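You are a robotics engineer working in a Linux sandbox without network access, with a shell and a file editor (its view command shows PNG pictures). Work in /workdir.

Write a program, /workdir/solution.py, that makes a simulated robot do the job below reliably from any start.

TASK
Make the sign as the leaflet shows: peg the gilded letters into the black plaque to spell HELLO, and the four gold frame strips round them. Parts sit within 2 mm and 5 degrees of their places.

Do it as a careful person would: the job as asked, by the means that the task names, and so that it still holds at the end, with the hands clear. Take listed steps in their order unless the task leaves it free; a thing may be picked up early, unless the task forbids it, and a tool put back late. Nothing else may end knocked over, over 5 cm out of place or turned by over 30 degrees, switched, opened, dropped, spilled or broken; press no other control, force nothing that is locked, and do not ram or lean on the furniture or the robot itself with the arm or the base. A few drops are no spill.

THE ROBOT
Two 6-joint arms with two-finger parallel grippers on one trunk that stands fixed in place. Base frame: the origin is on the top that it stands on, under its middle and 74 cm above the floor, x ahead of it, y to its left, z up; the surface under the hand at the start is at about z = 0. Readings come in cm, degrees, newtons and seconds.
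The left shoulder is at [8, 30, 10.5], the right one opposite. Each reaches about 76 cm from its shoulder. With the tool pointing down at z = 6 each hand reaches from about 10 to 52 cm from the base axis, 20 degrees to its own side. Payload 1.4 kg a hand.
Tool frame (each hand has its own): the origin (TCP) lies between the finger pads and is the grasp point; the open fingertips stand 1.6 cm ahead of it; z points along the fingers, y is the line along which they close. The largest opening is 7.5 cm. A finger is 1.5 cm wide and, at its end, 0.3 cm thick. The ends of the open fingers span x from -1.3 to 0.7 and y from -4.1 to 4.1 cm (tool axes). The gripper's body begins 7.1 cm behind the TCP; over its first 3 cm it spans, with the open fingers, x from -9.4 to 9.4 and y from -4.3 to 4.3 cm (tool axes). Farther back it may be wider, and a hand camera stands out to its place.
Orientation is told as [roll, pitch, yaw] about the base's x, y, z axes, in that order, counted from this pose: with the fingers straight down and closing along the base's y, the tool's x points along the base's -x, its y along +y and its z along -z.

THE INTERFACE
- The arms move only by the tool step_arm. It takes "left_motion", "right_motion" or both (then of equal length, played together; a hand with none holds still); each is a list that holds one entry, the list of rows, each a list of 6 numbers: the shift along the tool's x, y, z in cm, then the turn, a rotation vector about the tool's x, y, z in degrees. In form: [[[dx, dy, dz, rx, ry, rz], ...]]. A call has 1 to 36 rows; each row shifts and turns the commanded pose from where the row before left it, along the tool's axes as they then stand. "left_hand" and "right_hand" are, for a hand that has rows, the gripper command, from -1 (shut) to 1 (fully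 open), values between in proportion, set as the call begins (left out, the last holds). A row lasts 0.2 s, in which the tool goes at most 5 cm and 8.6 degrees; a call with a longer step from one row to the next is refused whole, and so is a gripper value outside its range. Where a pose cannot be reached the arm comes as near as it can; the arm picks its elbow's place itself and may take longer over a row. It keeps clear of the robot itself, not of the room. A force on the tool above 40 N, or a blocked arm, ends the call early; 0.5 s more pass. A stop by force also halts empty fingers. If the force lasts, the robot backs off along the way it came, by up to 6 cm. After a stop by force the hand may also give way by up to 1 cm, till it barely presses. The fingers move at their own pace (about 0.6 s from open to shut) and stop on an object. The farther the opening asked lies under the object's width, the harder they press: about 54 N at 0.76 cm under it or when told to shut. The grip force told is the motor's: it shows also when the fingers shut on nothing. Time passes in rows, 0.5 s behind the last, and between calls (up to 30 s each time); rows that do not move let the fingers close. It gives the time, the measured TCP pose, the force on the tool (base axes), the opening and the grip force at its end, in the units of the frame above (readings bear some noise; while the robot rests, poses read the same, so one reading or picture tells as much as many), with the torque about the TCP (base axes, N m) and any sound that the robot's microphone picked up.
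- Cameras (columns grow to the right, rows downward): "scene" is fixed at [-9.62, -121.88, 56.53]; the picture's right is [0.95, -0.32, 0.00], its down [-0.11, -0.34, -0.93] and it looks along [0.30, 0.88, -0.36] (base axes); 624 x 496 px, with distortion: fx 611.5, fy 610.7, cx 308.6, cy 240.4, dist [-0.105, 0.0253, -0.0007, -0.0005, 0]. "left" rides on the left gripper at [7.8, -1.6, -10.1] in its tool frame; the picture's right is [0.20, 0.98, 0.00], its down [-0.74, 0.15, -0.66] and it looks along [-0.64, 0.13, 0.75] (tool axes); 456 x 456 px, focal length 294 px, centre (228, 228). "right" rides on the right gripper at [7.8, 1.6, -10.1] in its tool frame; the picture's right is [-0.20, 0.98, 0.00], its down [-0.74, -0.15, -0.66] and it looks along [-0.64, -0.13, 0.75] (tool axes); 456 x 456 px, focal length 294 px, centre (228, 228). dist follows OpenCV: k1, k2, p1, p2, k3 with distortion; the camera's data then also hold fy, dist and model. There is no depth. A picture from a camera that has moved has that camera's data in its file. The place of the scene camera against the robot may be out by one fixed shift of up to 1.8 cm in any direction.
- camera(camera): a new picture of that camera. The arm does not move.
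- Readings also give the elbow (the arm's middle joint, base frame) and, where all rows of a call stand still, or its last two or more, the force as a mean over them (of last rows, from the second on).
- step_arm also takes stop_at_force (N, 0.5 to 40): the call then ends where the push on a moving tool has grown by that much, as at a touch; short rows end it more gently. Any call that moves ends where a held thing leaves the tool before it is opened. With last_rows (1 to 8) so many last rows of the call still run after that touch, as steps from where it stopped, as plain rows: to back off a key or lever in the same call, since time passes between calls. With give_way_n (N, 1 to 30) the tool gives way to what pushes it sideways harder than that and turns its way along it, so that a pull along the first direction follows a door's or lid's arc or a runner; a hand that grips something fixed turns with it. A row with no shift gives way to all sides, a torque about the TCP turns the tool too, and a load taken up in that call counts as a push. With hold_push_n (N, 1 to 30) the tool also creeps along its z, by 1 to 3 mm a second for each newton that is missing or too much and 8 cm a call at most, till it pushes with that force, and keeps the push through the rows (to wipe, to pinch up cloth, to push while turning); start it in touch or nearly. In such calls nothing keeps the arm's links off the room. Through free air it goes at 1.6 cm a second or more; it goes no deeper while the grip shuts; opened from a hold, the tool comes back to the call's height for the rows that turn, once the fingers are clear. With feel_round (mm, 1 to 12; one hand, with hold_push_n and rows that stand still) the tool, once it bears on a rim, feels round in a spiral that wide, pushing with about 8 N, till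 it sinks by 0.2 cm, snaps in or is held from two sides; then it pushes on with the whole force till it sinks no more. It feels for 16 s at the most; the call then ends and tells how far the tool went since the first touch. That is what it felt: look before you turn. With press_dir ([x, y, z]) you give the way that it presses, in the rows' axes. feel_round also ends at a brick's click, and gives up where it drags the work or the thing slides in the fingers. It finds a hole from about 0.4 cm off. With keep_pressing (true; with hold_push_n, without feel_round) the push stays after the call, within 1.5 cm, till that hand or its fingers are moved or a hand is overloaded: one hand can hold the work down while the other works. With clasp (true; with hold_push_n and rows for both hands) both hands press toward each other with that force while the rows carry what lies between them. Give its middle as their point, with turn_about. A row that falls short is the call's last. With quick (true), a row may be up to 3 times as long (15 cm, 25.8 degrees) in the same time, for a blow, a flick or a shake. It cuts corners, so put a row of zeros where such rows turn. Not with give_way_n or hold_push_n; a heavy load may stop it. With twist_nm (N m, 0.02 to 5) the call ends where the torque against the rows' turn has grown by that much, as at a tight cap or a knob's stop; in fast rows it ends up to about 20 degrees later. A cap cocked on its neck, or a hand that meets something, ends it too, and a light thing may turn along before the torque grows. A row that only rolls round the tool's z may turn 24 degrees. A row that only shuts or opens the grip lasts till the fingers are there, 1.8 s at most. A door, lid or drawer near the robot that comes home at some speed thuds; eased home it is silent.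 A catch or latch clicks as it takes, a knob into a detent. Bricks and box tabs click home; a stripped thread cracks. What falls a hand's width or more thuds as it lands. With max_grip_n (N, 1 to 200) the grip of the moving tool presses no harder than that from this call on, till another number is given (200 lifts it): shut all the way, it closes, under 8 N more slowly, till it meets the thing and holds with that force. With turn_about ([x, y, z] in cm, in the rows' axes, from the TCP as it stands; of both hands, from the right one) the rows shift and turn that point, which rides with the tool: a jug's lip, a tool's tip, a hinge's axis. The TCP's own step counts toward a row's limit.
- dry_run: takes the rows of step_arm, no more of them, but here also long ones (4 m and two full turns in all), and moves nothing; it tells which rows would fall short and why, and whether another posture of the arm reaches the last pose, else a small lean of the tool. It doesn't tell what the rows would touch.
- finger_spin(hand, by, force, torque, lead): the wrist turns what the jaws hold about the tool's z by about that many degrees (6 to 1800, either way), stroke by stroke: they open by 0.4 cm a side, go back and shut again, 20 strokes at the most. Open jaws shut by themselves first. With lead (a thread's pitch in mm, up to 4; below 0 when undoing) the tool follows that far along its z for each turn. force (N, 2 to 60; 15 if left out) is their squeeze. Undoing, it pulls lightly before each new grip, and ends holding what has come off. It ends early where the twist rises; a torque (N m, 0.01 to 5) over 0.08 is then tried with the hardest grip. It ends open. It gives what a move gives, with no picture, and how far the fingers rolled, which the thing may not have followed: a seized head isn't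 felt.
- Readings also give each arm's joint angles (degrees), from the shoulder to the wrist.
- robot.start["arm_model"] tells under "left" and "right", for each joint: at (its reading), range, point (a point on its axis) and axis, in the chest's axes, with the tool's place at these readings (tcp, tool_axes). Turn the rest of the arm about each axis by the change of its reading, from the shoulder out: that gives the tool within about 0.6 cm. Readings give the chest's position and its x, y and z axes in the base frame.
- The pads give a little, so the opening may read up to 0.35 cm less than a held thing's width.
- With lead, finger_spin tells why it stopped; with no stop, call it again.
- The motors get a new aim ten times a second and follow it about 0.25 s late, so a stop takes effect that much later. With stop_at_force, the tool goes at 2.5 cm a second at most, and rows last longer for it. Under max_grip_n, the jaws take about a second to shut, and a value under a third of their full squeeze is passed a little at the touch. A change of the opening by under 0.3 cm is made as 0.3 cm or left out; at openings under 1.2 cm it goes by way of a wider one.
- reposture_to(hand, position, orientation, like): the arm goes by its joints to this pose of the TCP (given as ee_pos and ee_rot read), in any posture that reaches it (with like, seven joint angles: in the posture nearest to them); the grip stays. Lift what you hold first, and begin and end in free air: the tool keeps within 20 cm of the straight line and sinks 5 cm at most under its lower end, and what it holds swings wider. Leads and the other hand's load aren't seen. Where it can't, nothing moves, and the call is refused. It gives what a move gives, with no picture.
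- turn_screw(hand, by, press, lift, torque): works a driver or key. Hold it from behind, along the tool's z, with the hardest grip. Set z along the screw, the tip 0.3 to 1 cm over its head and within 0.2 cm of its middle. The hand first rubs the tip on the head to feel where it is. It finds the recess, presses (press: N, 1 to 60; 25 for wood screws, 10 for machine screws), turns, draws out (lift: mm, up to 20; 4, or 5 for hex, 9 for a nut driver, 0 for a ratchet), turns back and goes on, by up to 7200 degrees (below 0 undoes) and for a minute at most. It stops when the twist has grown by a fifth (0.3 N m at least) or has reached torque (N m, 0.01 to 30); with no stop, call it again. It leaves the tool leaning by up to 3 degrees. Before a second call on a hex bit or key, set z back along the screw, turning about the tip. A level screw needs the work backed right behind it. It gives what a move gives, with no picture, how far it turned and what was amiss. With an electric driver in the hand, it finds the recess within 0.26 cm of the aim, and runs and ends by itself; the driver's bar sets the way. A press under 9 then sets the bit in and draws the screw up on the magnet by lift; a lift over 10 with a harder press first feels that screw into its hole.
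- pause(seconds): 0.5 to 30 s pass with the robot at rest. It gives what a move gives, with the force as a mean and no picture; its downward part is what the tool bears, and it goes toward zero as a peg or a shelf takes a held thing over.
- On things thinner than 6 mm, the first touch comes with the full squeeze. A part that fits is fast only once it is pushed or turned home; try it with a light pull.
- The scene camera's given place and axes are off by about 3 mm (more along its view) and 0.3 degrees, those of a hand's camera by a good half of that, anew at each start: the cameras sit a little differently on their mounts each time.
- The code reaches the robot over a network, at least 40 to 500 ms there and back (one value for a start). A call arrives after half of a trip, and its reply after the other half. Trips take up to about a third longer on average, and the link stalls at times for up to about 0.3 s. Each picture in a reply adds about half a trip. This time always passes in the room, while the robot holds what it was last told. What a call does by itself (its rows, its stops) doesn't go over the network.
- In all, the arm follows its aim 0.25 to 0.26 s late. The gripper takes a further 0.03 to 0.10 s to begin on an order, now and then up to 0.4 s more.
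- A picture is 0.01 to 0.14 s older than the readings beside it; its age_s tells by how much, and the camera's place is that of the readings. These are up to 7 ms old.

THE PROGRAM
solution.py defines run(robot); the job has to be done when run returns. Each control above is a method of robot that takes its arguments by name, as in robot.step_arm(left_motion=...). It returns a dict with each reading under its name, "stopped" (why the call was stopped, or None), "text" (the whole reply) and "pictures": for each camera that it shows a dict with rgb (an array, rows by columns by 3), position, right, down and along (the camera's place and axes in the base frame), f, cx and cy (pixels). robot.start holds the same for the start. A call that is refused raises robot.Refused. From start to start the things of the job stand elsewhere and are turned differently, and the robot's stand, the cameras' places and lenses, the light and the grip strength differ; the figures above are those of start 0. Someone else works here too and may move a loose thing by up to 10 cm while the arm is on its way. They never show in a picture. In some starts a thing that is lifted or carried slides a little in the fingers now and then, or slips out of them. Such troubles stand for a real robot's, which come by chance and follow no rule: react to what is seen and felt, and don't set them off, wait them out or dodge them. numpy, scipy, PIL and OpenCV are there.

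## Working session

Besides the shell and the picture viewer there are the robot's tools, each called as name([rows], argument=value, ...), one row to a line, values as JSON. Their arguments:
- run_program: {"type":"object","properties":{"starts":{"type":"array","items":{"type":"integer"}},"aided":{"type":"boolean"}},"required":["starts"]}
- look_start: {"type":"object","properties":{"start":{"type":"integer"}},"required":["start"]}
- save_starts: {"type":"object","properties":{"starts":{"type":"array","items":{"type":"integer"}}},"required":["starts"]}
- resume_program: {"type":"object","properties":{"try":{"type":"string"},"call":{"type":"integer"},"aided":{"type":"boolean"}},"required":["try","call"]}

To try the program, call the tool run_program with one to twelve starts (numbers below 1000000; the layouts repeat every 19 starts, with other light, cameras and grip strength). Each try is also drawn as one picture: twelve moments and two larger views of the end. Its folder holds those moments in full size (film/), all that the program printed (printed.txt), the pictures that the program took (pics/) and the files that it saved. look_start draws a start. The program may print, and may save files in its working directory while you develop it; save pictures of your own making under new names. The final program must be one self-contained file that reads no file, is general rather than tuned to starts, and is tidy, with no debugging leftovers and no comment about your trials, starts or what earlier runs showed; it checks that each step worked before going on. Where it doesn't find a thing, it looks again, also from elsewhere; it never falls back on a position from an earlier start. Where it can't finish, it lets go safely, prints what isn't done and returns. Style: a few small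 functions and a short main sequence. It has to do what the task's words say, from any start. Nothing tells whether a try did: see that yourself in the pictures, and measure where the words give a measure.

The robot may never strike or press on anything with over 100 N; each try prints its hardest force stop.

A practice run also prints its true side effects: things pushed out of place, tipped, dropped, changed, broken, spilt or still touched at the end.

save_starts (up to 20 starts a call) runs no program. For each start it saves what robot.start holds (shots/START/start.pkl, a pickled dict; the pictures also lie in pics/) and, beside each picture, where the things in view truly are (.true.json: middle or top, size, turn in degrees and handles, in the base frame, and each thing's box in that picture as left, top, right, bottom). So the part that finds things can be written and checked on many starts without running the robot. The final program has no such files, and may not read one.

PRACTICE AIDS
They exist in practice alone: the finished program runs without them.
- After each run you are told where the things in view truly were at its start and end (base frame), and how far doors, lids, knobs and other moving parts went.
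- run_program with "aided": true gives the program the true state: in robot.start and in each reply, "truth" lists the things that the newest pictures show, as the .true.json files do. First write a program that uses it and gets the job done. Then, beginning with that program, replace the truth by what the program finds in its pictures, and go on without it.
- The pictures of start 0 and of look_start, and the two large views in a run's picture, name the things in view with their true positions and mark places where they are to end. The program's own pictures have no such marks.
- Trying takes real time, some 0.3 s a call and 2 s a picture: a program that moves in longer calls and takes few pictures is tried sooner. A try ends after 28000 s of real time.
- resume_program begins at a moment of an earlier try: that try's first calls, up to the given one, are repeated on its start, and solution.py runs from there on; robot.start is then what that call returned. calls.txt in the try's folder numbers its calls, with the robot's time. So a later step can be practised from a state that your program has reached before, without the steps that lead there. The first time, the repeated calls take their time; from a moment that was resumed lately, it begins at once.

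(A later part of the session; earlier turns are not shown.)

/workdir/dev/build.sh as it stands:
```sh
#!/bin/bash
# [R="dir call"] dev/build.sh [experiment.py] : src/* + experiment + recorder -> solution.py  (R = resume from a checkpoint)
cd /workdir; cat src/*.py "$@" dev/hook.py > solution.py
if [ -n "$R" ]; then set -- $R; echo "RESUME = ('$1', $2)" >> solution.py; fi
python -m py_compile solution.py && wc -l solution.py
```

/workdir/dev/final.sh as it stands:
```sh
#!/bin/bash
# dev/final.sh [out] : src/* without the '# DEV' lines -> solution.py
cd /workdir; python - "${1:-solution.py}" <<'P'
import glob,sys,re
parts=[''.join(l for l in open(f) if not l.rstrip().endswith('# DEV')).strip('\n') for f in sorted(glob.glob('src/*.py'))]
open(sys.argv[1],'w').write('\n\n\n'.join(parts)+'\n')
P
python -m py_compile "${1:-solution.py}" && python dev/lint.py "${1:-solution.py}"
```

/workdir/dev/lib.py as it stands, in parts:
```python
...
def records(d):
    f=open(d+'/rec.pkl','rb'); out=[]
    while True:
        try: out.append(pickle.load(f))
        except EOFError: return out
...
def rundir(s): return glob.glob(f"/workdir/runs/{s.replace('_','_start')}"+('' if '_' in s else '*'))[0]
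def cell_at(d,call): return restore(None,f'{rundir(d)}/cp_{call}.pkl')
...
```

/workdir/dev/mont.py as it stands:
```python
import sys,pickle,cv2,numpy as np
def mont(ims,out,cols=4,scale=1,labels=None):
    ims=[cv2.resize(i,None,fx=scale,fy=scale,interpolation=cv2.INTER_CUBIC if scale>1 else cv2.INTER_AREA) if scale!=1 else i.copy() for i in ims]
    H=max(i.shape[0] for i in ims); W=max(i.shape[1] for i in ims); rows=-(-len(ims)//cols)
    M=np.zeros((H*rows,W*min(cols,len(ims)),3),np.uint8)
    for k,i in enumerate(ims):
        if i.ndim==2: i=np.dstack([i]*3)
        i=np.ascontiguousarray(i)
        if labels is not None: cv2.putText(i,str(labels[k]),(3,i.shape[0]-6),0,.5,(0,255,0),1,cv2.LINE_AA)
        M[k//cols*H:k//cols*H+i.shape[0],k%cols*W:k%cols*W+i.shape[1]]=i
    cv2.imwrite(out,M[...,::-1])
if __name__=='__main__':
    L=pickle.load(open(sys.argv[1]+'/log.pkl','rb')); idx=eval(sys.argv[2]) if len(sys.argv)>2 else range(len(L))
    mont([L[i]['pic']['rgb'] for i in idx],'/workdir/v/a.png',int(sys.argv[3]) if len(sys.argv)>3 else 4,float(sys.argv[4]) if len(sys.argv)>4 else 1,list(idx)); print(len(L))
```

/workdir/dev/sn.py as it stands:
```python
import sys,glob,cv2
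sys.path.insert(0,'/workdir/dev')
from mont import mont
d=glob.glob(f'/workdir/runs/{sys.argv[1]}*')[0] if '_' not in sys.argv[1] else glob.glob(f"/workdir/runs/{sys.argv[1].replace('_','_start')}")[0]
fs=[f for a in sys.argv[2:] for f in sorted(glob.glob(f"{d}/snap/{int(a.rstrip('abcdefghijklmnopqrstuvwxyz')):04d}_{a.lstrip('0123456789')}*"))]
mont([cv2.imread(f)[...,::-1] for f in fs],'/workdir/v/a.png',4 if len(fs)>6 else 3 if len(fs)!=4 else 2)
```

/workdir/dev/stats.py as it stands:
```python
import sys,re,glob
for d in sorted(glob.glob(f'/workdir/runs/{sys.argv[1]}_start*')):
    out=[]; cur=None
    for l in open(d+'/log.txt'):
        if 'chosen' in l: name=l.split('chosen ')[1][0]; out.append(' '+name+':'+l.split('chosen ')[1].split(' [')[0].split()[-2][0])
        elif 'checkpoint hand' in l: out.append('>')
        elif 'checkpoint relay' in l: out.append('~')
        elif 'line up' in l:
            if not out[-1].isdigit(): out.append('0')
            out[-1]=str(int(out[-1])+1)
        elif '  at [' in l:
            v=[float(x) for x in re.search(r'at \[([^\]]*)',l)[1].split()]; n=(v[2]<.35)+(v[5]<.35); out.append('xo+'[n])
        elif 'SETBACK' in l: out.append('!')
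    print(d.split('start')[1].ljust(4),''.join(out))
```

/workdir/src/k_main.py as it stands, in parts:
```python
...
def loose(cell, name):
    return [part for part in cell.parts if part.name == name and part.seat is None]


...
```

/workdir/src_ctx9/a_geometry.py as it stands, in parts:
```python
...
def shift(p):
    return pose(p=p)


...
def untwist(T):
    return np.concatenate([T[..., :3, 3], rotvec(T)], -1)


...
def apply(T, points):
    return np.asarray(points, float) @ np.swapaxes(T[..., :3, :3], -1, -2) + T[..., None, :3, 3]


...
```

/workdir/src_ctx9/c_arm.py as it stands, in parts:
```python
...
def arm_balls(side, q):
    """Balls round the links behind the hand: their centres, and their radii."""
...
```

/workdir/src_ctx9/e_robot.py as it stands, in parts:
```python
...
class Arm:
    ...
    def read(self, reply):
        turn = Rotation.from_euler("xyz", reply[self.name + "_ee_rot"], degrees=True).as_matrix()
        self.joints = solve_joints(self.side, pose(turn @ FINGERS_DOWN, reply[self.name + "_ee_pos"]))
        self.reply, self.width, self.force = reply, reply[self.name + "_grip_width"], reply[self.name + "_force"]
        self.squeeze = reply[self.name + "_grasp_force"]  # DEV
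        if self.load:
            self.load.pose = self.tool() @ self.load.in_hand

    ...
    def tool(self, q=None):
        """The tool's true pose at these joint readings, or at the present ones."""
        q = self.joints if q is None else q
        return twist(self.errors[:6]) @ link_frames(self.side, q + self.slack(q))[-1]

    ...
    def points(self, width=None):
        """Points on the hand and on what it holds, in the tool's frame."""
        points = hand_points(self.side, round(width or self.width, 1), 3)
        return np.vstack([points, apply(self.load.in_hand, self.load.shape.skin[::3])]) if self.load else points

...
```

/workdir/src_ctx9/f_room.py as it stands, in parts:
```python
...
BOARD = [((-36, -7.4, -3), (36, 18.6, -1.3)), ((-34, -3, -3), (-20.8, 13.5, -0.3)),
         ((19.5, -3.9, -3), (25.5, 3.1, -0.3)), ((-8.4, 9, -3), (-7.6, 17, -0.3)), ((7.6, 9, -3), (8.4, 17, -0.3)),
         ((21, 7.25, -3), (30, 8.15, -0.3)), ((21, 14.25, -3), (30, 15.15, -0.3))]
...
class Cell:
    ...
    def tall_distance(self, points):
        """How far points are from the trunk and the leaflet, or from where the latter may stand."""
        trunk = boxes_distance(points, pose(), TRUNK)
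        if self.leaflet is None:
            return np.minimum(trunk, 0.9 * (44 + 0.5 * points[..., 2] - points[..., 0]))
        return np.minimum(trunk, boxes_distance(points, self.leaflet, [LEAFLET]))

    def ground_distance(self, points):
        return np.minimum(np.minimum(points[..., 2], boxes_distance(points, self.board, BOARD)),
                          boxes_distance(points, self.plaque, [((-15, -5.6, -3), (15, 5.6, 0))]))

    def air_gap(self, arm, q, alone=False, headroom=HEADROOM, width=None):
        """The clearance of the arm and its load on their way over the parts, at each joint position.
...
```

```bash
cd /workdir && sed -n 50,90p dev/lib.py && cat > /tmp/t1.py <<'E'
exec(open('/workdir/dev/lib.py').read())
cell=cell_at('028_start98',376)
part=loose(cell,"long strip")[0]
print(untwist(cell.board), untwist(cell.plaque))
for lo,hi in BOARD: print(apply(cell.board,np.array([lo,hi],float)).ravel())
P=apply(part.pose,part.shape.corners[:8]); print(P)
for d in np.arange(0,6.1,.5):
    pts=apply(shift(d*Y+.3*Z)@part.pose,part.shape.skin); print(d, cell.ground_distance(pts).min().round(2))
E
python /tmp/t1.py; python dev/sn.py 035_98 382 385
```

```text
    return P@inv(pose(rot(t['yaw']*Z),(*t['centre'][:2],2.4)))
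def snap(*a): pass
def checkpoint(*a): pass
_h=open('/workdir/dev/hook.py').read(); exec(_h[_h.index('def restore'):_h.index('def resumed')])
def rundir(s): return glob.glob(f"/workdir/runs/{s.replace('_','_start')}"+('' if '_' in s else '*'))[0]
def cell_at(d,call): return restore(None,f'{rundir(d)}/cp_{call}.pkl')
def views_of(d,cell,calls,first=0):
    out={}; calls=set(calls); cell=copy.deepcopy(cell); k=first
    for a in cell.arms: a.load=None
    for name,kw,r in records(rundir(d))[1:]:
        if 'refused' in r: continue
        k+=1
        if name=='camera':
            if k in calls:
                a=cell.arms[kw['camera']=='right']; t=a.tool(); out[k]=View(decoded(r)['pictures'][a.name],t@a.camera(),t,a.width,a.white); out[k].arm=a.name
        else: cell.arms['right_motion' in kw].read(r)
    return outTraceback (most recent call last):
  File "/tmp/t1.py", line 2, in <module>
    cell=cell_at('028_start98',376)
  File "<string>", line 55, in cell_at
  File "<string>", line 54, in rundir
IndexError: list index out of range
```

View /workdir/runs/035_start98/film.png

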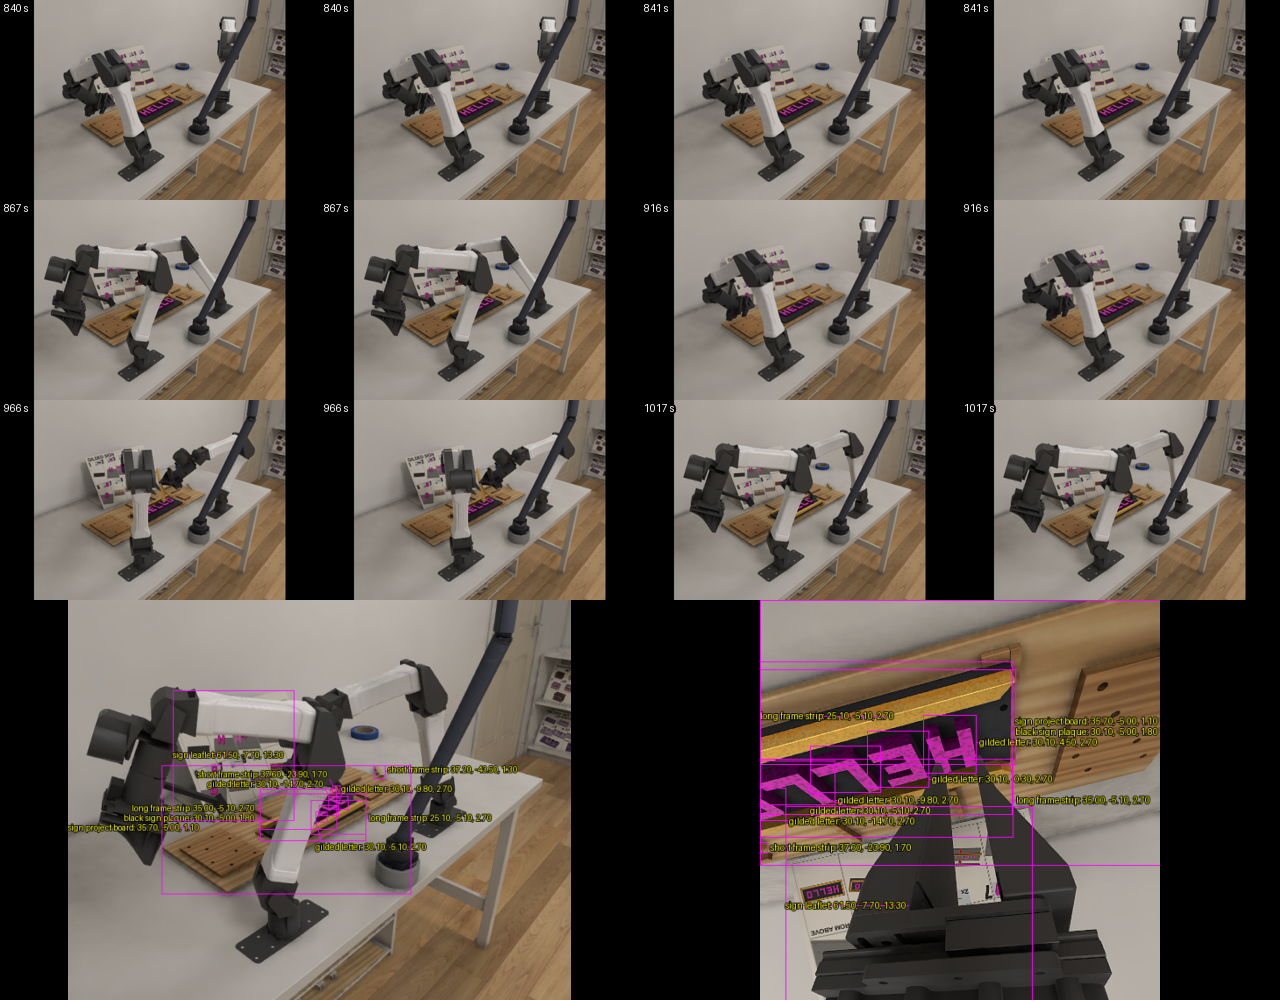

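```bash
cd /workdir && sed -i "s/028_start98/028_98/" /tmp/t1.py && python /tmp/t1.py
```

```text
[ 29.88  -5.38   2.4   -0.    -0.   -90.18] [ 29.88  -5.38   2.4   -0.    -0.   -90.18]
[ 22.59  30.64  -0.6   48.36 -41.44   1.1 ]
[26.99 28.63 -0.6  43.45 15.37  2.1 ]
[ 25.92 -24.87  -0.6   32.9  -30.89   2.1 ]
[38.91  2.99 -0.6  46.9   2.16  2.1 ]
[ 38.85 -13.01  -0.6   46.85 -13.84   2.1 ]
[ 37.06 -26.41  -0.6   37.93 -35.41   2.1 ]
[ 44.06 -26.43  -0.6   44.93 -35.43   2.1 ]
[[ 36.8  -13.77   2.22]
 [ 36.94  13.7    3.04]
 [ 36.97  14.89   1.92]
 [ 36.82 -14.9    1.03]
 [ 35.44 -13.76   2.2 ]
 [ 35.58  13.7    3.02]
 [ 35.61  14.9    1.89]
 [ 35.46 -14.89   1.  ]]
0.0 -0.01
0.5 -0.01
1.0 -0.01
1.5 -0.01
2.0 -0.01
2.5 -0.01
3.0 -0.02
3.5 -0.02
4.0 -0.02
4.5 -0.02
5.0 -0.03
5.5 -0.03
6.0 -0.06
```

```bash
cd /workdir
dev/final.sh /tmp/final_check.py; dev/build.sh; df -h /workdir | tail -1; du -sh runs
```

```text
1922 lines
unused globals ['run']
unused attrs set()
2009 solution.py
/dev/vda        252G  4.7G   77G   6% /
2.9G	runs
```

run_program(starts=[100,101,102,103,104,105,106,107,108,109,110,111])

```text
start 100: the program ran to its end; ended at 968 s after 537 calls; force stops 0; side effects: none; picture: runs/036_start100/film.png
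truly, at the start (base frame, cm): gilded letter middle [46.7, 34.6, 2.2], turned -156.0 degrees; gilded letter middle [45.4, 44.2, 1.1], turned 116.0 degrees; gilded letter middle [28.3, 43.2, 1.6], turned 141.0 degrees; gilded letter middle [24.7, 26.0, 2.2], turned -174.0 degrees; long frame strip middle [40.7, 5.0, 2.4], turned -90.0 degrees; long frame strip middle [45.5, 5.0, 2.4], turned 90.0 degrees; short frame strip middle [46.0, -27.3, 2.2], turned -155.0 degrees; short frame strip middle [36.5, -27.9, 1.7], turned -88.0 degrees; sign project board middle [35.7, 5.0, 1.1], turned -90.0 degrees; black sign plaque middle [30.1, 5.0, 1.8], turned -90.0 degrees; sign leaflet middle [62.5, 5.2, 13.3], turned -91.0 degrees; masking tape middle [64.7, -62.0, 1.3], turned 110.0 degrees
truly, at the end (base frame, cm): gilded letter middle [30.1, 14.6, 2.7], turned -91.0 degrees; gilded letter middle [30.1, 9.8, 2.7], turned -90.0 degrees; gilded letter middle [30.1, 0.2, 2.7], turned -91.0 degrees; gilded letter middle [30.1, 5.0, 2.7], turned -90.0 degrees; gilded letter middle [30.0, -4.6, 2.7], turned 89.0 degrees; long frame strip middle [25.1, 5.0, 2.7], turned -90.0 degrees; long frame strip middle [35.1, 4.9, 2.7], turned 90.0 degrees; short frame strip middle [30.1, -9.4, 2.7], turned -1.0 degrees; short frame strip middle [30.1, 19.4, 2.7], turned -180.0 degrees
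The sign is made.

start 101: the program ran to its end; ended at 1128 s after 652 calls; force stops 0; side effects: none; picture: runs/036_start101/film.png
truly, at the start (base frame, cm): gilded letter middle [35.4, -43.8, 2.2], turned 17.0 degrees; gilded letter middle [48.4, 10.4, 1.7], turned 49.0 degrees; gilded letter middle [28.1, 24.1, 1.8], turned 17.0 degrees; gilded letter middle [43.8, 23.2, 1.8], turned 85.0 degrees; gilded letter middle [19.4, 8.7, 1.1], turned -55.0 degrees; long frame strip middle [39.8, -16.6, 2.4], turned 95.0 degrees; long frame strip middle [45.5, -15.0, 2.4], turned 90.0 degrees; short frame strip middle [48.6, -39.7, 1.7], turned 11.0 degrees; short frame strip middle [17.5, -38.1, 1.1], turned -130.0 degrees; thread spool middle [65.7, 52.0, 2.2], turned 90.0 degrees; black sign plaque middle [30.1, -15.0, 1.8], turned -90.0 degrees; sign project board middle [35.7, -15.0, 1.1], turned -90.0 degrees
truly, at the end (base frame, cm): gilded letter middle [30.4, -10.2, 2.7], turned -90.0 degrees; gilded letter middle [30.4, -19.8, 2.7], turned -91.0 degrees; gilded letter middle [30.3, -15.0, 2.7], turned -90.0 degrees; gilded letter middle [30.3, -24.6, 2.7], turned -91.0 degrees; long frame strip middle [25.4, -14.9, 2.7], turned -91.0 degrees; long frame strip middle [35.4, -15.0, 2.7], turned 90.0 degrees; short frame strip middle [30.3, -29.4, 2.7], turned -1.0 degrees; short frame strip middle [30.5, -0.6, 2.7], turned 180.0 degrees; black sign plaque middle [30.4, -15.0, 1.8], turned -90.0 degrees
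395 Setback: the O is not where it was
The sign is made.

start 102: the program ran to its end; ended at 1042 s after 550 calls; force stops 0; side effects: none; picture: runs/036_start102/film.png
truly, at the start (base frame, cm): gilded letter middle [41.8, -38.3, 2.2], turned 94.0 degrees; gilded letter middle [51.3, 30.3, 1.8], turned 16.0 degrees; gilded letter middle [19.1, 9.3, 1.1], turned -156.0 degrees; gilded letter middle [36.8, 33.9, 1.1], turned 72.0 degrees; gilded letter middle [26.2, 35.4, 1.1], turned 19.0 degrees; long frame strip middle [40.7, -5.0, 2.4], turned -90.0 degrees; long frame strip middle [45.5, -5.0, 2.4], turned 90.0 degrees; short frame strip middle [46.5, -28.3, 2.3], turned -177.0 degrees; short frame strip middle [24.0, -36.0, 1.7], turned 156.0 degrees; black sign plaque middle [30.1, -5.0, 1.8], turned -90.0 degrees; sign project board middle [35.7, -5.0, 1.1], turned -90.0 degrees; sign leaflet middle [62.4, -4.6, 13.3], turned -89.0 degrees; thread spool middle [65.7, 62.0, 2.2], turned 90.0 degrees
truly, at the end (base frame, cm): gilded letter middle [30.1, 4.5, 2.7], turned 90.0 degrees; gilded letter middle [30.1, -0.3, 2.7], turned -90.0 degrees; gilded letter middle [30.1, -9.9, 2.7], turned -90.0 degrees; gilded letter middle [30.1, -5.0, 2.7], turned -90.0 degrees; gilded letter middle [30.1, -14.7, 2.7], turned 90.0 degrees; long frame strip middle [25.1, -5.1, 2.7], turned -90.0 degrees; long frame strip middle [35.2, -5.1, 2.7], turned 90.0 degrees; short frame strip middle [30.2, 9.3, 2.7], turned -180.0 degrees; short frame strip middle [30.2, -19.5, 2.7], turned 0.0 degrees
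The sign is made.

start 103: the program ran to its end; ended at 1028 s after 506 calls; force stops 0; side effects: none; picture: runs/036_start103/film.png
truly, at the start (base frame, cm): gilded letter middle [25.9, -33.7, 2.2], turned -165.0 degrees; gilded letter middle [38.1, 33.5, 1.1], turned -74.0 degrees; gilded letter middle [29.6, 34.9, 1.1], turned 94.0 degrees; gilded letter middle [46.8, 21.5, 2.2], turned -34.0 degrees; gilded letter middle [22.7, 17.5, 1.7], turned -108.0 degrees; long frame strip middle [40.7, -5.0, 2.4], turned -90.0 degrees; long frame strip middle [45.5, -5.0, 2.4], turned 90.0 degrees; short frame strip middle [36.8, -48.0, 0.6], turned 165.0 degrees; short frame strip middle [43.3, -23.4, 2.2], turned 178.0 degrees; black sign plaque middle [30.1, -5.0, 1.8], turned -90.0 degrees; sign project board middle [35.7, -5.0, 1.1], turned -90.0 degrees; sign leaflet middle [62.0, -3.0, 13.3], turned -92.0 degrees; thread spool middle [65.7, 62.0, 2.2], turned 90.0 degrees
truly, at the end (base frame, cm): gilded letter middle [30.2, 4.6, 2.7], turned -90.0 degrees; gilded letter middle [30.2, -0.3, 2.7], turned -90.0 degrees; gilded letter middle [30.1, -5.0, 2.7], turned -90.0 degrees; gilded letter middle [30.1, -9.9, 2.7], turned -91.0 degrees; gilded letter middle [30.1, -14.7, 2.7], turned -91.0 degrees; long frame strip middle [25.2, -5.0, 2.7], turned -90.0 degrees; long frame strip middle [35.2, -5.1, 2.7], turned 90.0 degrees; short frame strip middle [30.1, -19.5, 2.7], turned 0.0 degrees; short frame strip middle [30.2, 9.4, 2.7], turned -180.0 degrees
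The sign is made.

start 104: the program ran to its end; ended at 1208 s after 568 calls; force stops 0; side effects: none; picture: runs/036_start104/film.png
truly, at the start (base frame, cm): gilded letter middle [26.5, -30.8, 2.2], turned 41.0 degrees; gilded letter middle [47.1, 32.6, 1.7], turned -126.0 degrees; gilded letter middle [29.1, 43.5, 1.8], turned -61.0 degrees; gilded letter middle [19.6, 23.7, 1.8], turned -78.0 degrees; gilded letter middle [41.6, 39.9, 1.1], turned -171.0 degrees; long frame strip middle [40.7, 0.0, 2.4], turned -90.0 degrees; long frame strip middle [45.5, 0.0, 2.4], turned 90.0 degrees; short frame strip middle [19.8, -22.2, 1.1], turned -103.0 degrees; short frame strip middle [35.5, -32.8, 2.2], turned -63.0 degrees; sign project board middle [35.7, 0.0, 1.1], turned -90.0 degrees; black sign plaque middle [30.1, 0.0, 1.8], turned -90.0 degrees; sign leaflet middle [62.8, 2.3, 13.3], turned -91.0 degrees
truly, at the end (base frame, cm): gilded letter middle [30.1, 9.6, 2.7], turned 90.0 degrees; gilded letter middle [30.1, 4.8, 2.7], turned -90.0 degrees; gilded letter middle [30.1, -4.8, 2.7], turned -90.0 degrees; gilded letter middle [30.1, 0.0, 2.7], turned -90.0 degrees; gilded letter middle [30.1, -9.6, 2.7], turned 90.0 degrees; long frame strip middle [25.1, 0.0, 2.7], turned -90.0 degrees; long frame strip middle [35.1, 0.0, 2.7], turned 90.0 degrees; short frame strip middle [30.2, 14.4, 2.7], turned 180.0 degrees; short frame strip middle [30.0, -14.4, 2.7], turned -1.0 degrees
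The sign is made.

start 105: the program ran to its end; ended at 949 s after 526 calls; force stops 0; side effects: none; picture: runs/036_start105/film.png
truly, at the start (base frame, cm): gilded letter middle [34.0, 44.2, 1.1], turned 34.0 degrees; gilded letter middle [52.2, 35.1, 1.1], turned 13.0 degrees; gilded letter middle [37.1, 24.9, 2.2], turned 45.0 degrees; gilded letter middle [21.8, 28.4, 1.6], turned -76.0 degrees; long frame strip middle [40.7, 5.0, 2.4], turned -90.0 degrees; long frame strip middle [45.5, 5.0, 2.4], turned 90.0 degrees; short frame strip middle [32.3, -26.4, 1.7], turned -160.0 degrees; short frame strip middle [45.5, -30.5, 1.7], turned -91.0 degrees; sign project board middle [35.7, 5.0, 1.1], turned -90.0 degrees; black sign plaque middle [30.1, 5.0, 1.8], turned -90.0 degrees; sign leaflet middle [62.7, 4.3, 13.3], turned -89.0 degrees; masking tape middle [64.7, -62.0, 1.3], turned 110.0 degrees
truly, at the end (base frame, cm): gilded letter middle [30.1, 14.6, 2.7], turned -91.0 degrees; gilded letter middle [30.1, 9.8, 2.7], turned -90.0 degrees; gilded letter middle [30.0, 0.1, 2.7], turned -90.0 degrees; gilded letter middle [30.0, 5.0, 2.7], turned -89.0 degrees; gilded letter middle [30.1, -4.7, 2.7], turned 90.0 degrees; long frame strip middle [25.1, 5.0, 2.7], turned -90.0 degrees; long frame strip middle [35.1, 4.9, 2.7], turned 90.0 degrees; short frame strip middle [30.1, 19.3, 2.7], turned 180.0 degrees; short frame strip middle [30.0, -9.5, 2.7], turned 0.0 degrees
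The sign is made.

start 106: the program ran to its end; ended at 1448 s after 664 calls; force stops 0; side effects: none; picture: runs/036_start106/film.png
truly, at the start (base frame, cm): gilded letter middle [40.6, -33.8, 2.2], turned 164.0 degrees; gilded letter middle [12.9, 20.6, 1.1], turned -169.0 degrees; gilded letter middle [44.2, 25.8, 1.7], turned -88.0 degrees; gilded letter middle [44.8, 34.7, 1.8], turned -175.0 degrees; gilded letter middle [32.2, 38.5, 1.6], turned -11.0 degrees; long frame strip middle [35.7, 0.0, 2.4], turned -90.0 degrees; long frame strip middle [44.1, -4.2, 1.7], turned 87.0 degrees; short frame strip middle [18.9, -23.1, 1.7], turned 120.0 degrees; short frame strip middle [28.8, -32.0, 1.7], turned 3.0 degrees; sign project board middle [30.7, 0.0, 1.1], turned -90.0 degrees; sign leaflet middle [56.7, -2.5, 13.3], turned -90.0 degrees; black sign plaque middle [25.1, 0.0, 1.8], turned -90.0 degrees; masking tape middle [59.7, -67.0, 1.3], turned 110.0 degrees; thread spool middle [60.7, 67.0, 2.2], turned 90.0 degrees
truly, at the end (base frame, cm): gilded letter middle [25.1, 9.5, 2.7], turned 90.0 degrees; gilded letter middle [25.1, 4.8, 2.7], turned -89.0 degrees; gilded letter middle [25.1, -0.1, 2.7], turned -91.0 degrees; gilded letter middle [25.1, -4.9, 2.7], turned -90.0 degrees; gilded letter middle [25.1, -9.6, 2.7], turned -90.0 degrees; long frame strip middle [20.1, -0.1, 2.7], turned -90.0 degrees; long frame strip middle [30.2, -0.1, 2.7], turned 90.0 degrees; short frame strip middle [25.1, 14.3, 2.7], turned -180.0 degrees
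583 Setback: it is not clear how the short strip sits in the fingers
The sign is made.

start 107: the program ran to its end; ended at 1101 s after 608 calls; force stops 0; side effects: none; picture: runs/036_start107/film.png
truly, at the start (base frame, cm): gilded letter middle [32.0, -31.5, 2.2], turned -158.0 degrees; gilded letter middle [22.7, 25.2, 1.7], turned -120.0 degrees; gilded letter middle [25.8, 42.8, 1.8], turned -51.0 degrees; gilded letter middle [17.5, 12.9, 1.8], turned -13.0 degrees; gilded letter middle [30.7, 24.0, 2.4], turned -90.0 degrees; long frame strip middle [40.7, 0.0, 2.4], turned -90.0 degrees; long frame strip middle [45.5, 0.0, 2.4], turned 90.0 degrees; short frame strip middle [47.9, -35.6, 1.7], turned -109.0 degrees; short frame strip middle [40.5, -30.4, 1.7], turned 101.0 degrees; sign project board middle [35.7, 0.0, 1.1], turned -90.0 degrees; black sign plaque middle [30.1, 0.0, 1.8], turned -90.0 degrees; sign leaflet middle [62.7, -4.3, 13.3], turned -92.0 degrees
truly, at the end (base frame, cm): gilded letter middle [30.2, 9.6, 2.7], turned -90.0 degrees; gilded letter middle [30.2, 4.8, 2.7], turned -90.0 degrees; gilded letter middle [30.1, -4.8, 2.7], turned -90.0 degrees; gilded letter middle [30.2, 0.0, 2.7], turned -90.0 degrees; gilded letter middle [30.2, -9.6, 2.7], turned -90.0 degrees; long frame strip middle [25.1, 0.0, 2.7], turned -90.0 degrees; long frame strip middle [35.2, 0.0, 2.7], turned 90.0 degrees; short frame strip middle [30.2, -14.4, 2.7], turned 0.0 degrees; short frame strip middle [30.2, 14.4, 2.7], turned -180.0 degrees
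The sign is made.

start 108: the program ran to its end; ended at 1254 s after 608 calls; force stops 1, the hardest at 40 N; side effects: none; picture: runs/036_start108/film.png
truly, at the start (base frame, cm): gilded letter middle [38.4, -23.8, 2.2], turned -170.0 degrees; gilded letter middle [27.7, 48.1, 1.5], turned -44.0 degrees; gilded letter middle [51.8, 40.3, 1.1], turned 9.0 degrees; gilded letter middle [40.1, 52.5, 1.8], turned -58.0 degrees; gilded letter middle [20.3, 42.1, 1.1], turned -164.0 degrees; long frame strip middle [40.7, 10.0, 2.4], turned -90.0 degrees; long frame strip middle [51.0, 9.1, 1.1], turned 87.0 degrees; short frame strip middle [45.3, -17.4, 2.4], turned 119.0 degrees; short frame strip middle [28.4, -23.3, 2.2], turned -51.0 degrees; masking tape middle [64.7, -57.0, 1.3], turned 110.0 degrees; sign project board middle [35.7, 10.0, 1.1], turned -90.0 degrees; black sign plaque middle [30.1, 10.0, 1.8], turned -90.0 degrees; sign leaflet middle [62.6, 8.8, 13.3], turned -88.0 degrees
truly, at the end (base frame, cm): gilded letter middle [30.1, 19.6, 2.7], turned -90.0 degrees; gilded letter middle [30.1, 14.8, 2.7], turned -89.0 degrees; gilded letter middle [30.1, 10.0, 2.7], turned -90.0 degrees; gilded letter middle [30.1, 5.2, 2.7], turned -90.0 degrees; gilded letter middle [30.1, 0.4, 2.7], turned 90.0 degrees; long frame strip middle [25.1, 10.0, 2.7], turned -90.0 degrees; long frame strip middle [35.1, 10.0, 2.7], turned 90.0 degrees; short frame strip middle [30.1, -4.4, 2.7], turned 0.0 degrees
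355 Setback: stopped in row 6 (right hand): the force on the tool passed its limit at 40 N (the readings are from after the stop); the commanded pose is now the measured one
The sign is made.

start 109: the program ran to its end; ended at 1042 s after 553 calls; force stops 0; side effects: none; picture: runs/036_start109/film.png
truly, at the start (base frame, cm): gilded letter middle [20.5, -17.6, 1.1], turned 3.0 degrees; gilded letter middle [27.3, 42.8, 1.6], turned 162.0 degrees; gilded letter middle [40.2, 45.2, 1.1], turned 98.0 degrees; gilded letter middle [45.9, 28.3, 2.3], turned -81.0 degrees; gilded letter middle [20.3, 2.2, 1.1], turned 165.0 degrees; long frame strip middle [40.7, 5.0, 2.4], turned -90.0 degrees; long frame strip middle [46.9, 2.0, 2.1], turned 79.0 degrees; short frame strip middle [48.4, -25.1, 1.6], turned -56.0 degrees; short frame strip middle [36.7, -26.0, 2.2], turned -95.0 degrees; sign project board middle [35.7, 5.0, 1.1], turned -90.0 degrees; black sign plaque middle [30.1, 5.0, 1.8], turned -90.0 degrees; sign leaflet middle [62.6, 6.9, 13.3], turned -89.0 degrees; masking tape middle [64.7, -62.0, 1.3], turned 110.0 degrees
truly, at the end (base frame, cm): gilded letter middle [30.1, 14.6, 2.7], turned 90.0 degrees; gilded letter middle [30.0, 9.8, 2.7], turned -90.0 degrees; gilded letter middle [30.0, 5.1, 2.7], turned -90.0 degrees; gilded letter middle [30.1, 0.2, 2.7], turned -90.0 degrees; gilded letter middle [30.0, -4.6, 2.7], turned 90.0 degrees; long frame strip middle [25.0, 5.0, 2.7], turned -90.0 degrees; long frame strip middle [35.0, 5.0, 2.7], turned 90.0 degrees; short frame strip middle [30.0, 19.4, 2.7], turned 180.0 degrees; short frame strip middle [30.0, -9.4, 2.7], turned 0.0 degrees
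The sign is made.

start 110: the program ran to its end; ended at 1217 s after 597 calls; force stops 0; side effects: none; picture: runs/036_start110/film.png
truly, at the start (base frame, cm): gilded letter middle [22.0, -17.1, 1.6], turned 85.0 degrees; gilded letter middle [22.3, 34.4, 1.5], turned 175.0 degrees; gilded letter middle [36.9, 44.0, 1.7], turned 9.0 degrees; gilded letter middle [30.6, 43.8, 1.8], turned 90.0 degrees; gilded letter middle [20.3, 12.0, 1.1], turned -10.0 degrees; long frame strip middle [40.7, 5.0, 2.4], turned -90.0 degrees; long frame strip middle [45.5, 5.0, 2.4], turned 90.0 degrees; short frame strip middle [29.3, -26.0, 2.2], turned -21.0 degrees; short frame strip middle [48.9, -25.8, 1.7], turned -152.0 degrees; sign project board middle [35.7, 5.0, 1.1], turned -90.0 degrees; black sign plaque middle [30.1, 5.0, 1.8], turned -90.0 degrees; sign leaflet middle [60.8, 9.4, 13.3], turned -89.0 degrees; masking tape middle [64.7, -62.0, 1.3], turned 110.0 degrees
truly, at the end (base frame, cm): gilded letter middle [30.3, 14.6, 2.7], turned 90.0 degrees; gilded letter middle [30.2, 9.8, 2.7], turned -90.0 degrees; gilded letter middle [30.2, 5.0, 2.7], turned -90.0 degrees; gilded letter middle [30.2, 0.2, 2.7], turned -90.0 degrees; gilded letter middle [30.2, -4.6, 2.7], turned -90.0 degrees; long frame strip middle [25.2, 5.0, 2.7], turned -90.0 degrees; long frame strip middle [35.2, 5.0, 2.7], turned 90.0 degrees; short frame strip middle [30.1, -9.4, 2.7], turned 0.0 degrees; short frame strip middle [30.3, 19.4, 2.7], turned -180.0 degrees
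473 Setback: the fingers missed the short strip
484 Setback: it is not clear how the short strip sits in the fingers
The sign is made.

start 111: the program ran to its end; ended at 1254 s after 585 calls; force stops 0; side effects: none; picture: runs/036_start111/film.png
truly, at the start (base frame, cm): gilded letter middle [45.3, -27.3, 1.5], turned -173.0 degrees; gilded letter middle [39.4, 32.9, 2.3], turned -171.0 degrees; gilded letter middle [26.3, 39.9, 1.1], turned 14.0 degrees; gilded letter middle [14.6, 17.7, 1.1], turned 68.0 degrees; gilded letter middle [14.6, 2.0, 1.1], turned 40.0 degrees; long frame strip middle [37.3, -2.7, 2.4], turned 92.0 degrees; long frame strip middle [40.5, 0.0, 2.4], turned 90.0 degrees; short frame strip middle [29.3, -18.2, 2.2], turned 0.0 degrees; short frame strip middle [25.6, -32.6, 2.2], turned 13.0 degrees; sign project board middle [30.7, 0.0, 1.1], turned -90.0 degrees; sign leaflet middle [55.5, 2.1, 13.3], turned -91.0 degrees; black sign plaque middle [25.1, 0.0, 1.8], turned -90.0 degrees; masking tape middle [59.7, -67.0, 1.3], turned 110.0 degrees; thread spool middle [60.7, 67.0, 2.2], turned 90.0 degrees
truly, at the end (base frame, cm): gilded letter middle [25.1, 9.5, 2.7], turned -91.0 degrees; gilded letter middle [25.1, 4.8, 2.7], turned -90.0 degrees; gilded letter middle [25.1, 0.0, 2.7], turned -90.0 degrees; gilded letter middle [25.1, -4.8, 2.7], turned -90.0 degrees; gilded letter middle [25.1, -9.7, 2.7], turned 90.0 degrees; long frame strip middle [20.1, 0.0, 2.7], turned -90.0 degrees; long frame strip middle [30.1, 0.0, 2.7], turned 90.0 degrees; short frame strip middle [25.1, -14.5, 2.7], turned 0.0 degrees; short frame strip middle [25.1, 14.3, 2.7], turned 180.0 degrees
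The sign is made.
```

```bash
cd /workdir && python dev/stats.py 036 2>&1 | tail -30; grep -n -B14 -A8 "SETBACK" runs/036_start108/log.txt | cut -c1-230 | grep -v "  sign"
```

```text
100   H:l2x+ E:l1+ L:l2+ L:l3x+ O:l3x+ l:l3+ l:l3+ s:r>2x+ s:r~ s:r2x+
101   H:r4x+ E:l~ E:l>2+ L:l>2+ L:l>3+ O:r! O:r3+ l:r3+ l:r1+ s:r>4x+ s:r4x+
102   H:r2+ E:l>1+ L:l2+ L:r3+ O:l4+ l:r3+ l:r1+ s:r4x+ s:r>>3x+
103   H:r1+ E:l2x+ L:l3+ L:l3+ O:r1+ l:r2x+ l:r1+ s:r1xo+ s:r>>2+
104   H:r4+ E:l3+ L:l>3x+ L:l>2+ O:l3+ l:r2+ l:r2+ s:r3+ s:r4+
105   H:l4x+ E:l1+ L:l2+ L:l2x+ O:l2+ l:l4+ l:l4o+ s:r>3+ s:r4+
106   H:r3+ E:l>2x+ L:l4x+ L:l>2xxx2+ O:l4+ l:r4+ l:r3o+ s:r>3x+ s:l! s:l>2x+
107   H:r4+ E:l4x+ L:r>2x+ L:l>4+ O:l4x+ l:l1x+ l:l3+ s:r>4+ s:r>3x+
108   H:r3xxx3x+ E:l3+ L:l1+ L:l>2+ O:l4+ l:r>!>2o+ l:l4+ s:r~ s:l2x+ s:r2+
109   H:l2+ E:l2x+ L:l3+ L:l3+ O:r3x+ l:l4o+ l:l2x+ s:r~ s:r>2+ s:r3+
110   H:l4+ E:l>1x+ L:l1x+ L:l>2x+ O:r3+ l:l3x+ l:l3x+ s:r>!>! s:r>1+ s:r2+
111   H:r>2+ E:l4xxx1+ L:l1+ L:r2+ O:r2+ l:r3+ l:r~ l:r4o+ s:r4x+ s:r3x+
147-[333 728]   at [ 0.07  0.13 -0.02  0.06  0.12 -0.03] [3.8, -3.8, 7.6]
148-[334 730]   pushed [ 0.06  0.19 -0.19  0.05  0.19 -0.23] [3.2, -1.4, 18.2]
151-[341 740] seated O [-0.02 -0.  ] 0.58 1.00; [-0.01  0.  ] 0.58 1.00; [0.42 0.32] 0.28 0.97; flip 2.7
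152-[341 740] == checkpoint long strip
153-[341 740] chosen long strip right 32.6 [  7.67   0.    -0.47   0.   -30.    -0.  ] 1.2 part [  50.      8.52    1.2   123.14 -131.01    0.04]
154-[347 760] sight [-0.17  0.12  0.01 -0.17  0.03  0.12] 0.57 0.51
155-[349 762] sight [ 0.01 -0.03 -0.    0.08 -0.1  -0.16] 0.53 0.44
156-[351 765] gripped 1.2 1.1 59.2 [-0.02  0.1   0.03 -0.11  0.06  0.06] [1.0, 1.0, 4.6]
157-[354 769]   in hand [-0.01 -0.04 -0.   -0.01 -0.09 -0.02] 0.35 0.49
158-[354 769] handover left [  0.     0.     2.05   0.   180.     0.  ] 1.2 [  38.26    1.87   17.95  -19.89 -104.17 -105.49] 1.9286640161888347
159-[354 769] == checkpoint hand
160-[355 771]   stopped: stopped in row 6 (right hand): the force on the tool passed its limit at 40 N (the readings are from after the stop); the commanded pose is now the measured one
161:[355 771] SETBACK stopped in row 6 (right hand): the force on the tool passed its limit at 40 N (the readings are from after the stop); the commanded pose is now the measured one 
162-[357 773] == checkpoint long strip
163-[357 773] handover left [  0.     0.     1.78   0.   180.     0.  ] 1.2 [  38.98    2.01   19.46   -5.48 -116.66 -106.3 ] 1.8611640161888345
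164-[357 773] == checkpoint hand
165-[359 779]   in hand [-0.01 -0.02 -0.01  0.    0.08  0.32] 0.38 0.46
166-[363 788] sight [ 0.04 -0.06  0.19  0.05 -0.23  0.03] 0.64 0.72
167-[365 790] sight [-0.05 -0.19  0.06 -0.12 -0.39  0.06] 0.7 0.78
168-[367 793] gripped 1.2 1.1 59.5 [ 0.07 -0.04  0.07 -0.19  0.11  0.18] [-3.8, 2.5, 0.5]
169-[372 802]   in hand [ 0.    0.01  0.    0.    0.01 -0.02] 0.54 0.8
```

```bash
cd /workdir && for s in 106 110; do echo "--- $s"; grep -B9 -A7 "SETBACK" runs/036_start$s/log.txt | cut -c1-210 | grep -v "  sign"; done; python - <<'E'
import sys,glob,cv2
sys.path.insert(0,'/workdir/dev')
from mont import mont
ims=[]
for s in (101,106,108):
    fs=sorted(glob.glob(f'/workdir/runs/036_start{s}/pics/*.png'))
    ims+=[cv2.resize(cv2.imread(f)[...,::-1],(400,400)) for f in fs[-3:]]
mont(ims,'/workdir/v/a.png',3)
E
```

```text
--- 106
[562 1242] seated short strip [0.05 0.03] 0.73 0.86; [0.06 0.03] 0.73 0.86; [0.85 0.83] 0.48 0.72; flip 2.7
[562 1242] == checkpoint short strip
[562 1242] chosen short strip left 21.5 [  -4.38    1.17    0.7   -29.58  110.4  -110.4 ] 1.4 part [ 18.66 -23.37   1.65  81.55 -47.86 -47.19]
[567 1252] sight [ 0.29 -0.17  0.01 -0.01  0.15  0.1 ] 0.59 0.34
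[569 1254] sight [-0.02  0.09 -0.01 -0.06  0.14 -0.1 ] 0.6 0.25
[574 1262] gripped 1.4 1.3 60.4 [-0.03  0.06  0.07 -0.55 -0.14 -0.08] [-1.1, 6.5, 1.2]
[577 1265]   in hand [ 0.01  0.04 -0.   -0.01 -0.35  0.15] 0.42 0.09
[580 1277]   stopped: stopped in row 9 (left hand): the force on the tool changed by as much as was asked; the commanded pose now lies on the row's line, as far along as the tool got
[580 1277]   laid [ 52.35  25.46   0.95  85.67 -33.05 -30.4 ] [-1.4, 0.1, 2.0]
[583 1282] SETBACK it is not clear how the short strip sits in the fingers 
[596 1308] inspect short strip [ 52.21  25.74   0.49  86.34 -31.57 -31.6 ] 45 [('sh', 36)] 0.61 0.76
[596 1308] == checkpoint short strip
[596 1308] chosen short strip left 22.1 [  -4.05    1.3     0.7   -15.7   119.27 -119.27] 1.4 part [ 52.21  25.74   0.49  86.34 -31.57 -31.6 ]
[601 1319] sight [ 0.08 -0.17  0.01 -0.07 -0.04 -0.16] 0.62 0.75
[603 1321] sight [-0.06  0.02  0.01 -0.07 -0.06  0.07] 0.67 0.69
[606 1326] gripped 1.4 1.3 59.8 [-0.1  -0.09  0.09  0.02  0.1   0.  ] [-0.6, 1.2, 1.3]
[609 1330]   in hand [-0.    0.06 -0.   -0.   -0.16 -0.59] 0.66 0.66
--- 110
[452 918] sight [ 0.05 -0.09 -0.01 -0.08 -0.07 -0.17] 0.64 0.29
[454 921] gripped 1.4 1.31 55.3 [-0.08 -0.06  0.09  0.03 -0.09 -0.26] [-6.4, -0.8, 0.6]
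[457 924]   in hand [-0.29 -0.01 -0.25 -0.01 15.19  0.11] 0.48 0.2
[457 924] handover left [   0.35    0.      2.     -0.   -165.     -0.  ] 1.2 [ 31.51  12.44  12.08 -17.91  32.38  95.61] 1.7458108015019547
[457 924] == checkpoint hand
[461 935]   in hand [-0.35  0.    0.57  0.    8.12 -0.04] 0.69 0.42
[465 942] sight [-0.17  0.01  0.06 -0.    0.    0.01] 0.09 0.08
[467 944] sight [-0.17  0.03  0.05  0.04  0.08  0.18] 0.09 0.15
[470 948] gripped 1.2 0.0 41.9 [ 0.16 -0.03  0.02  0.1   0.36  0.12] [-2.5, 0.1, -0.7]
[473 953] SETBACK the fingers missed the short strip 
[476 959] == checkpoint short strip
[476 959] handover left [ -2.     0.     1.78   0.   180.     0.  ] 1.2 [ 34.65  -8.29  17.48 -48.22  44.24  44.62] 0.9828434072132153
[476 959] == checkpoint hand
[478 962]   in hand [ 0.02 -0.05  0.    0.01  0.01  0.96] 0.37 0.24
[481 972]   laid [16.67  1.29  0.98 66.03 61.55 56.03] [-0.3, -0.2, 1.9]
[484 977] SETBACK it is not clear how the short strip sits in the fingers 
[500 1010] inspect short strip [15.85  0.58  0.48 70.69 62.41 65.58] 27 [('sh', 21)] 0.46 0.61
[500 1010] == checkpoint short strip
[500 1010] chosen short strip right 36.7 [   3.7     1.35    0.7    -0.   -127.28  127.28] 1.4 part [15.85  0.58  0.48 70.69 62.41 65.58]
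[506 1028] sight [ 0.2  -0.18 -0.   -0.02  0.14 -0.08] 0.58 0.83
[508 1030] sight [0.03 0.06 0.   0.06 0.01 0.38] 0.57 0.84
[510 1034] gripped 1.4 1.3 55.2 [ 0.01 -0.04  0.09  0.05  0.22  0.08] [-1.4, -3.8, 0.6]
[513 1037]   in hand [ 0.05 -0.04 -0.    0.01 -0.11 -0.67] 0.58 0.86
```

View /workdir/v/a.png

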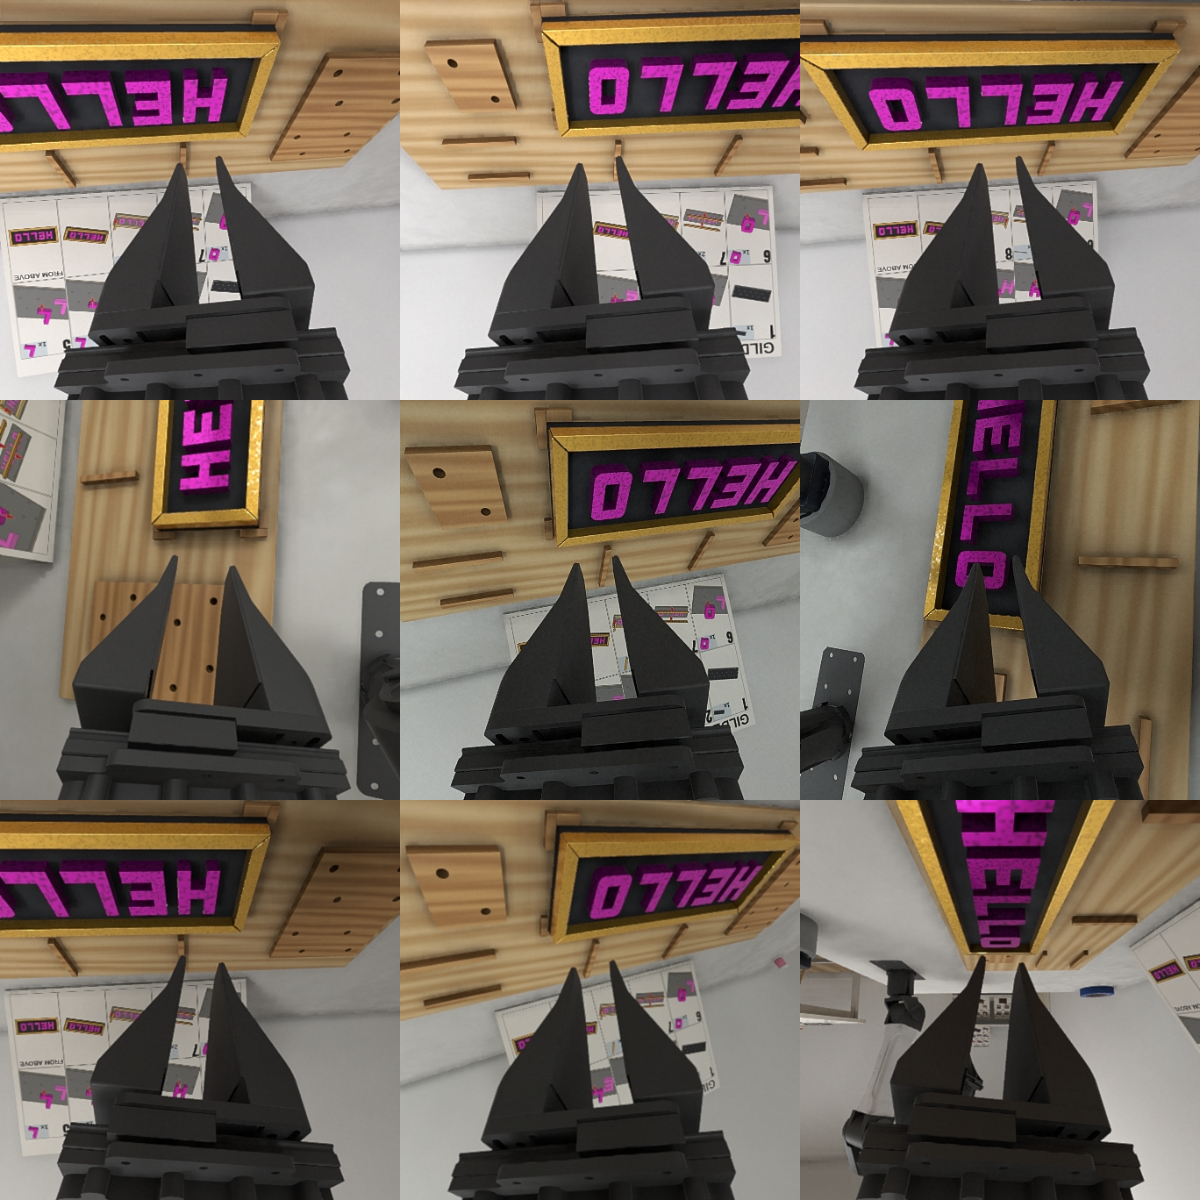

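```bash
cd /workdir && cat > /tmp/t2.py <<'E'
exec(open('/workdir/dev/lib.py').read())
cell=cell_at('036_108',354)
R=[r for r in records(rundir('036_108'))[1:] if 'refused' not in r[2]]
for k in range(352,358):
    name,kw,r=R[k-1]
    print(k,name,{a:(np.array(b[0]).round(1).tolist() if 'motion' in a else b) for a,b in kw.items()} if k==355 else list(kw))
    print('   ',r['t'],r.get('right_ee_pos'),r.get('right_ee_rot'),r.get('right_force'),r.get('right_moment'),r.get('right_joint angles'))
print(R[354][2]['text'][:1200])
arm=cell.arms[1]
q0=arm.joints.copy(); print('q0',q0,'cmd',arm.command)
arm.read(R[354][2]); print('q1',arm.joints)
for q in (q0,arm.joints):
    P=apply(arm.tool(q),arm.points()); c,r=arm_balls(-1,q+arm.errors[6:12])
    print('leaflet',cell.tall_distance(P).min(),(cell.tall_distance(c)-r).round(1),'z',P[:,2].min(),'gap',cell.air_gap(arm,q[None]))
print('leaflet',untwist(cell.leaflet), 'left',cell.arms[0].tool()[:3,3])
E
python /tmp/t2.py; sed -n 350,358p runs/036_start108/calls.txt
```

```text
352 step_arm ['right_motion']
    766.8 [50.55, 2.49, 5.55] [-4.2, -33.7, 92.5] [-8.3, -5.2, -2.9] [0.03, -0.08, 0.04] [31.7, 54.1, 0.0, 43.6, 60.4, 63.4, -54.3]
353 step_arm ['right_motion']
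    768.7 [49.36, 1.6, 12.0] [-3.9, -33.7, 92.3] [-6.9, -3.5, -5.1] [0.4, -0.78, 0.01] [31.5, 55.7, 0.0, 25.4, 77.3, 63.3, -54.5]
354 camera ['camera']
350 764.1 s step_arm
351 765.2 s step_arm
352 766.8 s step_arm
353 768.7 s step_arm
354 769.0 s camera
355 771.3 s step_arm
356 772.2 s step_arm
357 773.2 s step_arm
358 779.0 s step_armTraceback (most recent call last):
  File "/tmp/t2.py", line 7, in <module>
    print('   ',r['t'],r.get('right_ee_pos'),r.get('right_ee_rot'),r.get('right_force'),r.get('right_moment'),r.get('right_joint angles'))
                ~^^^^^
KeyError: 't'
```

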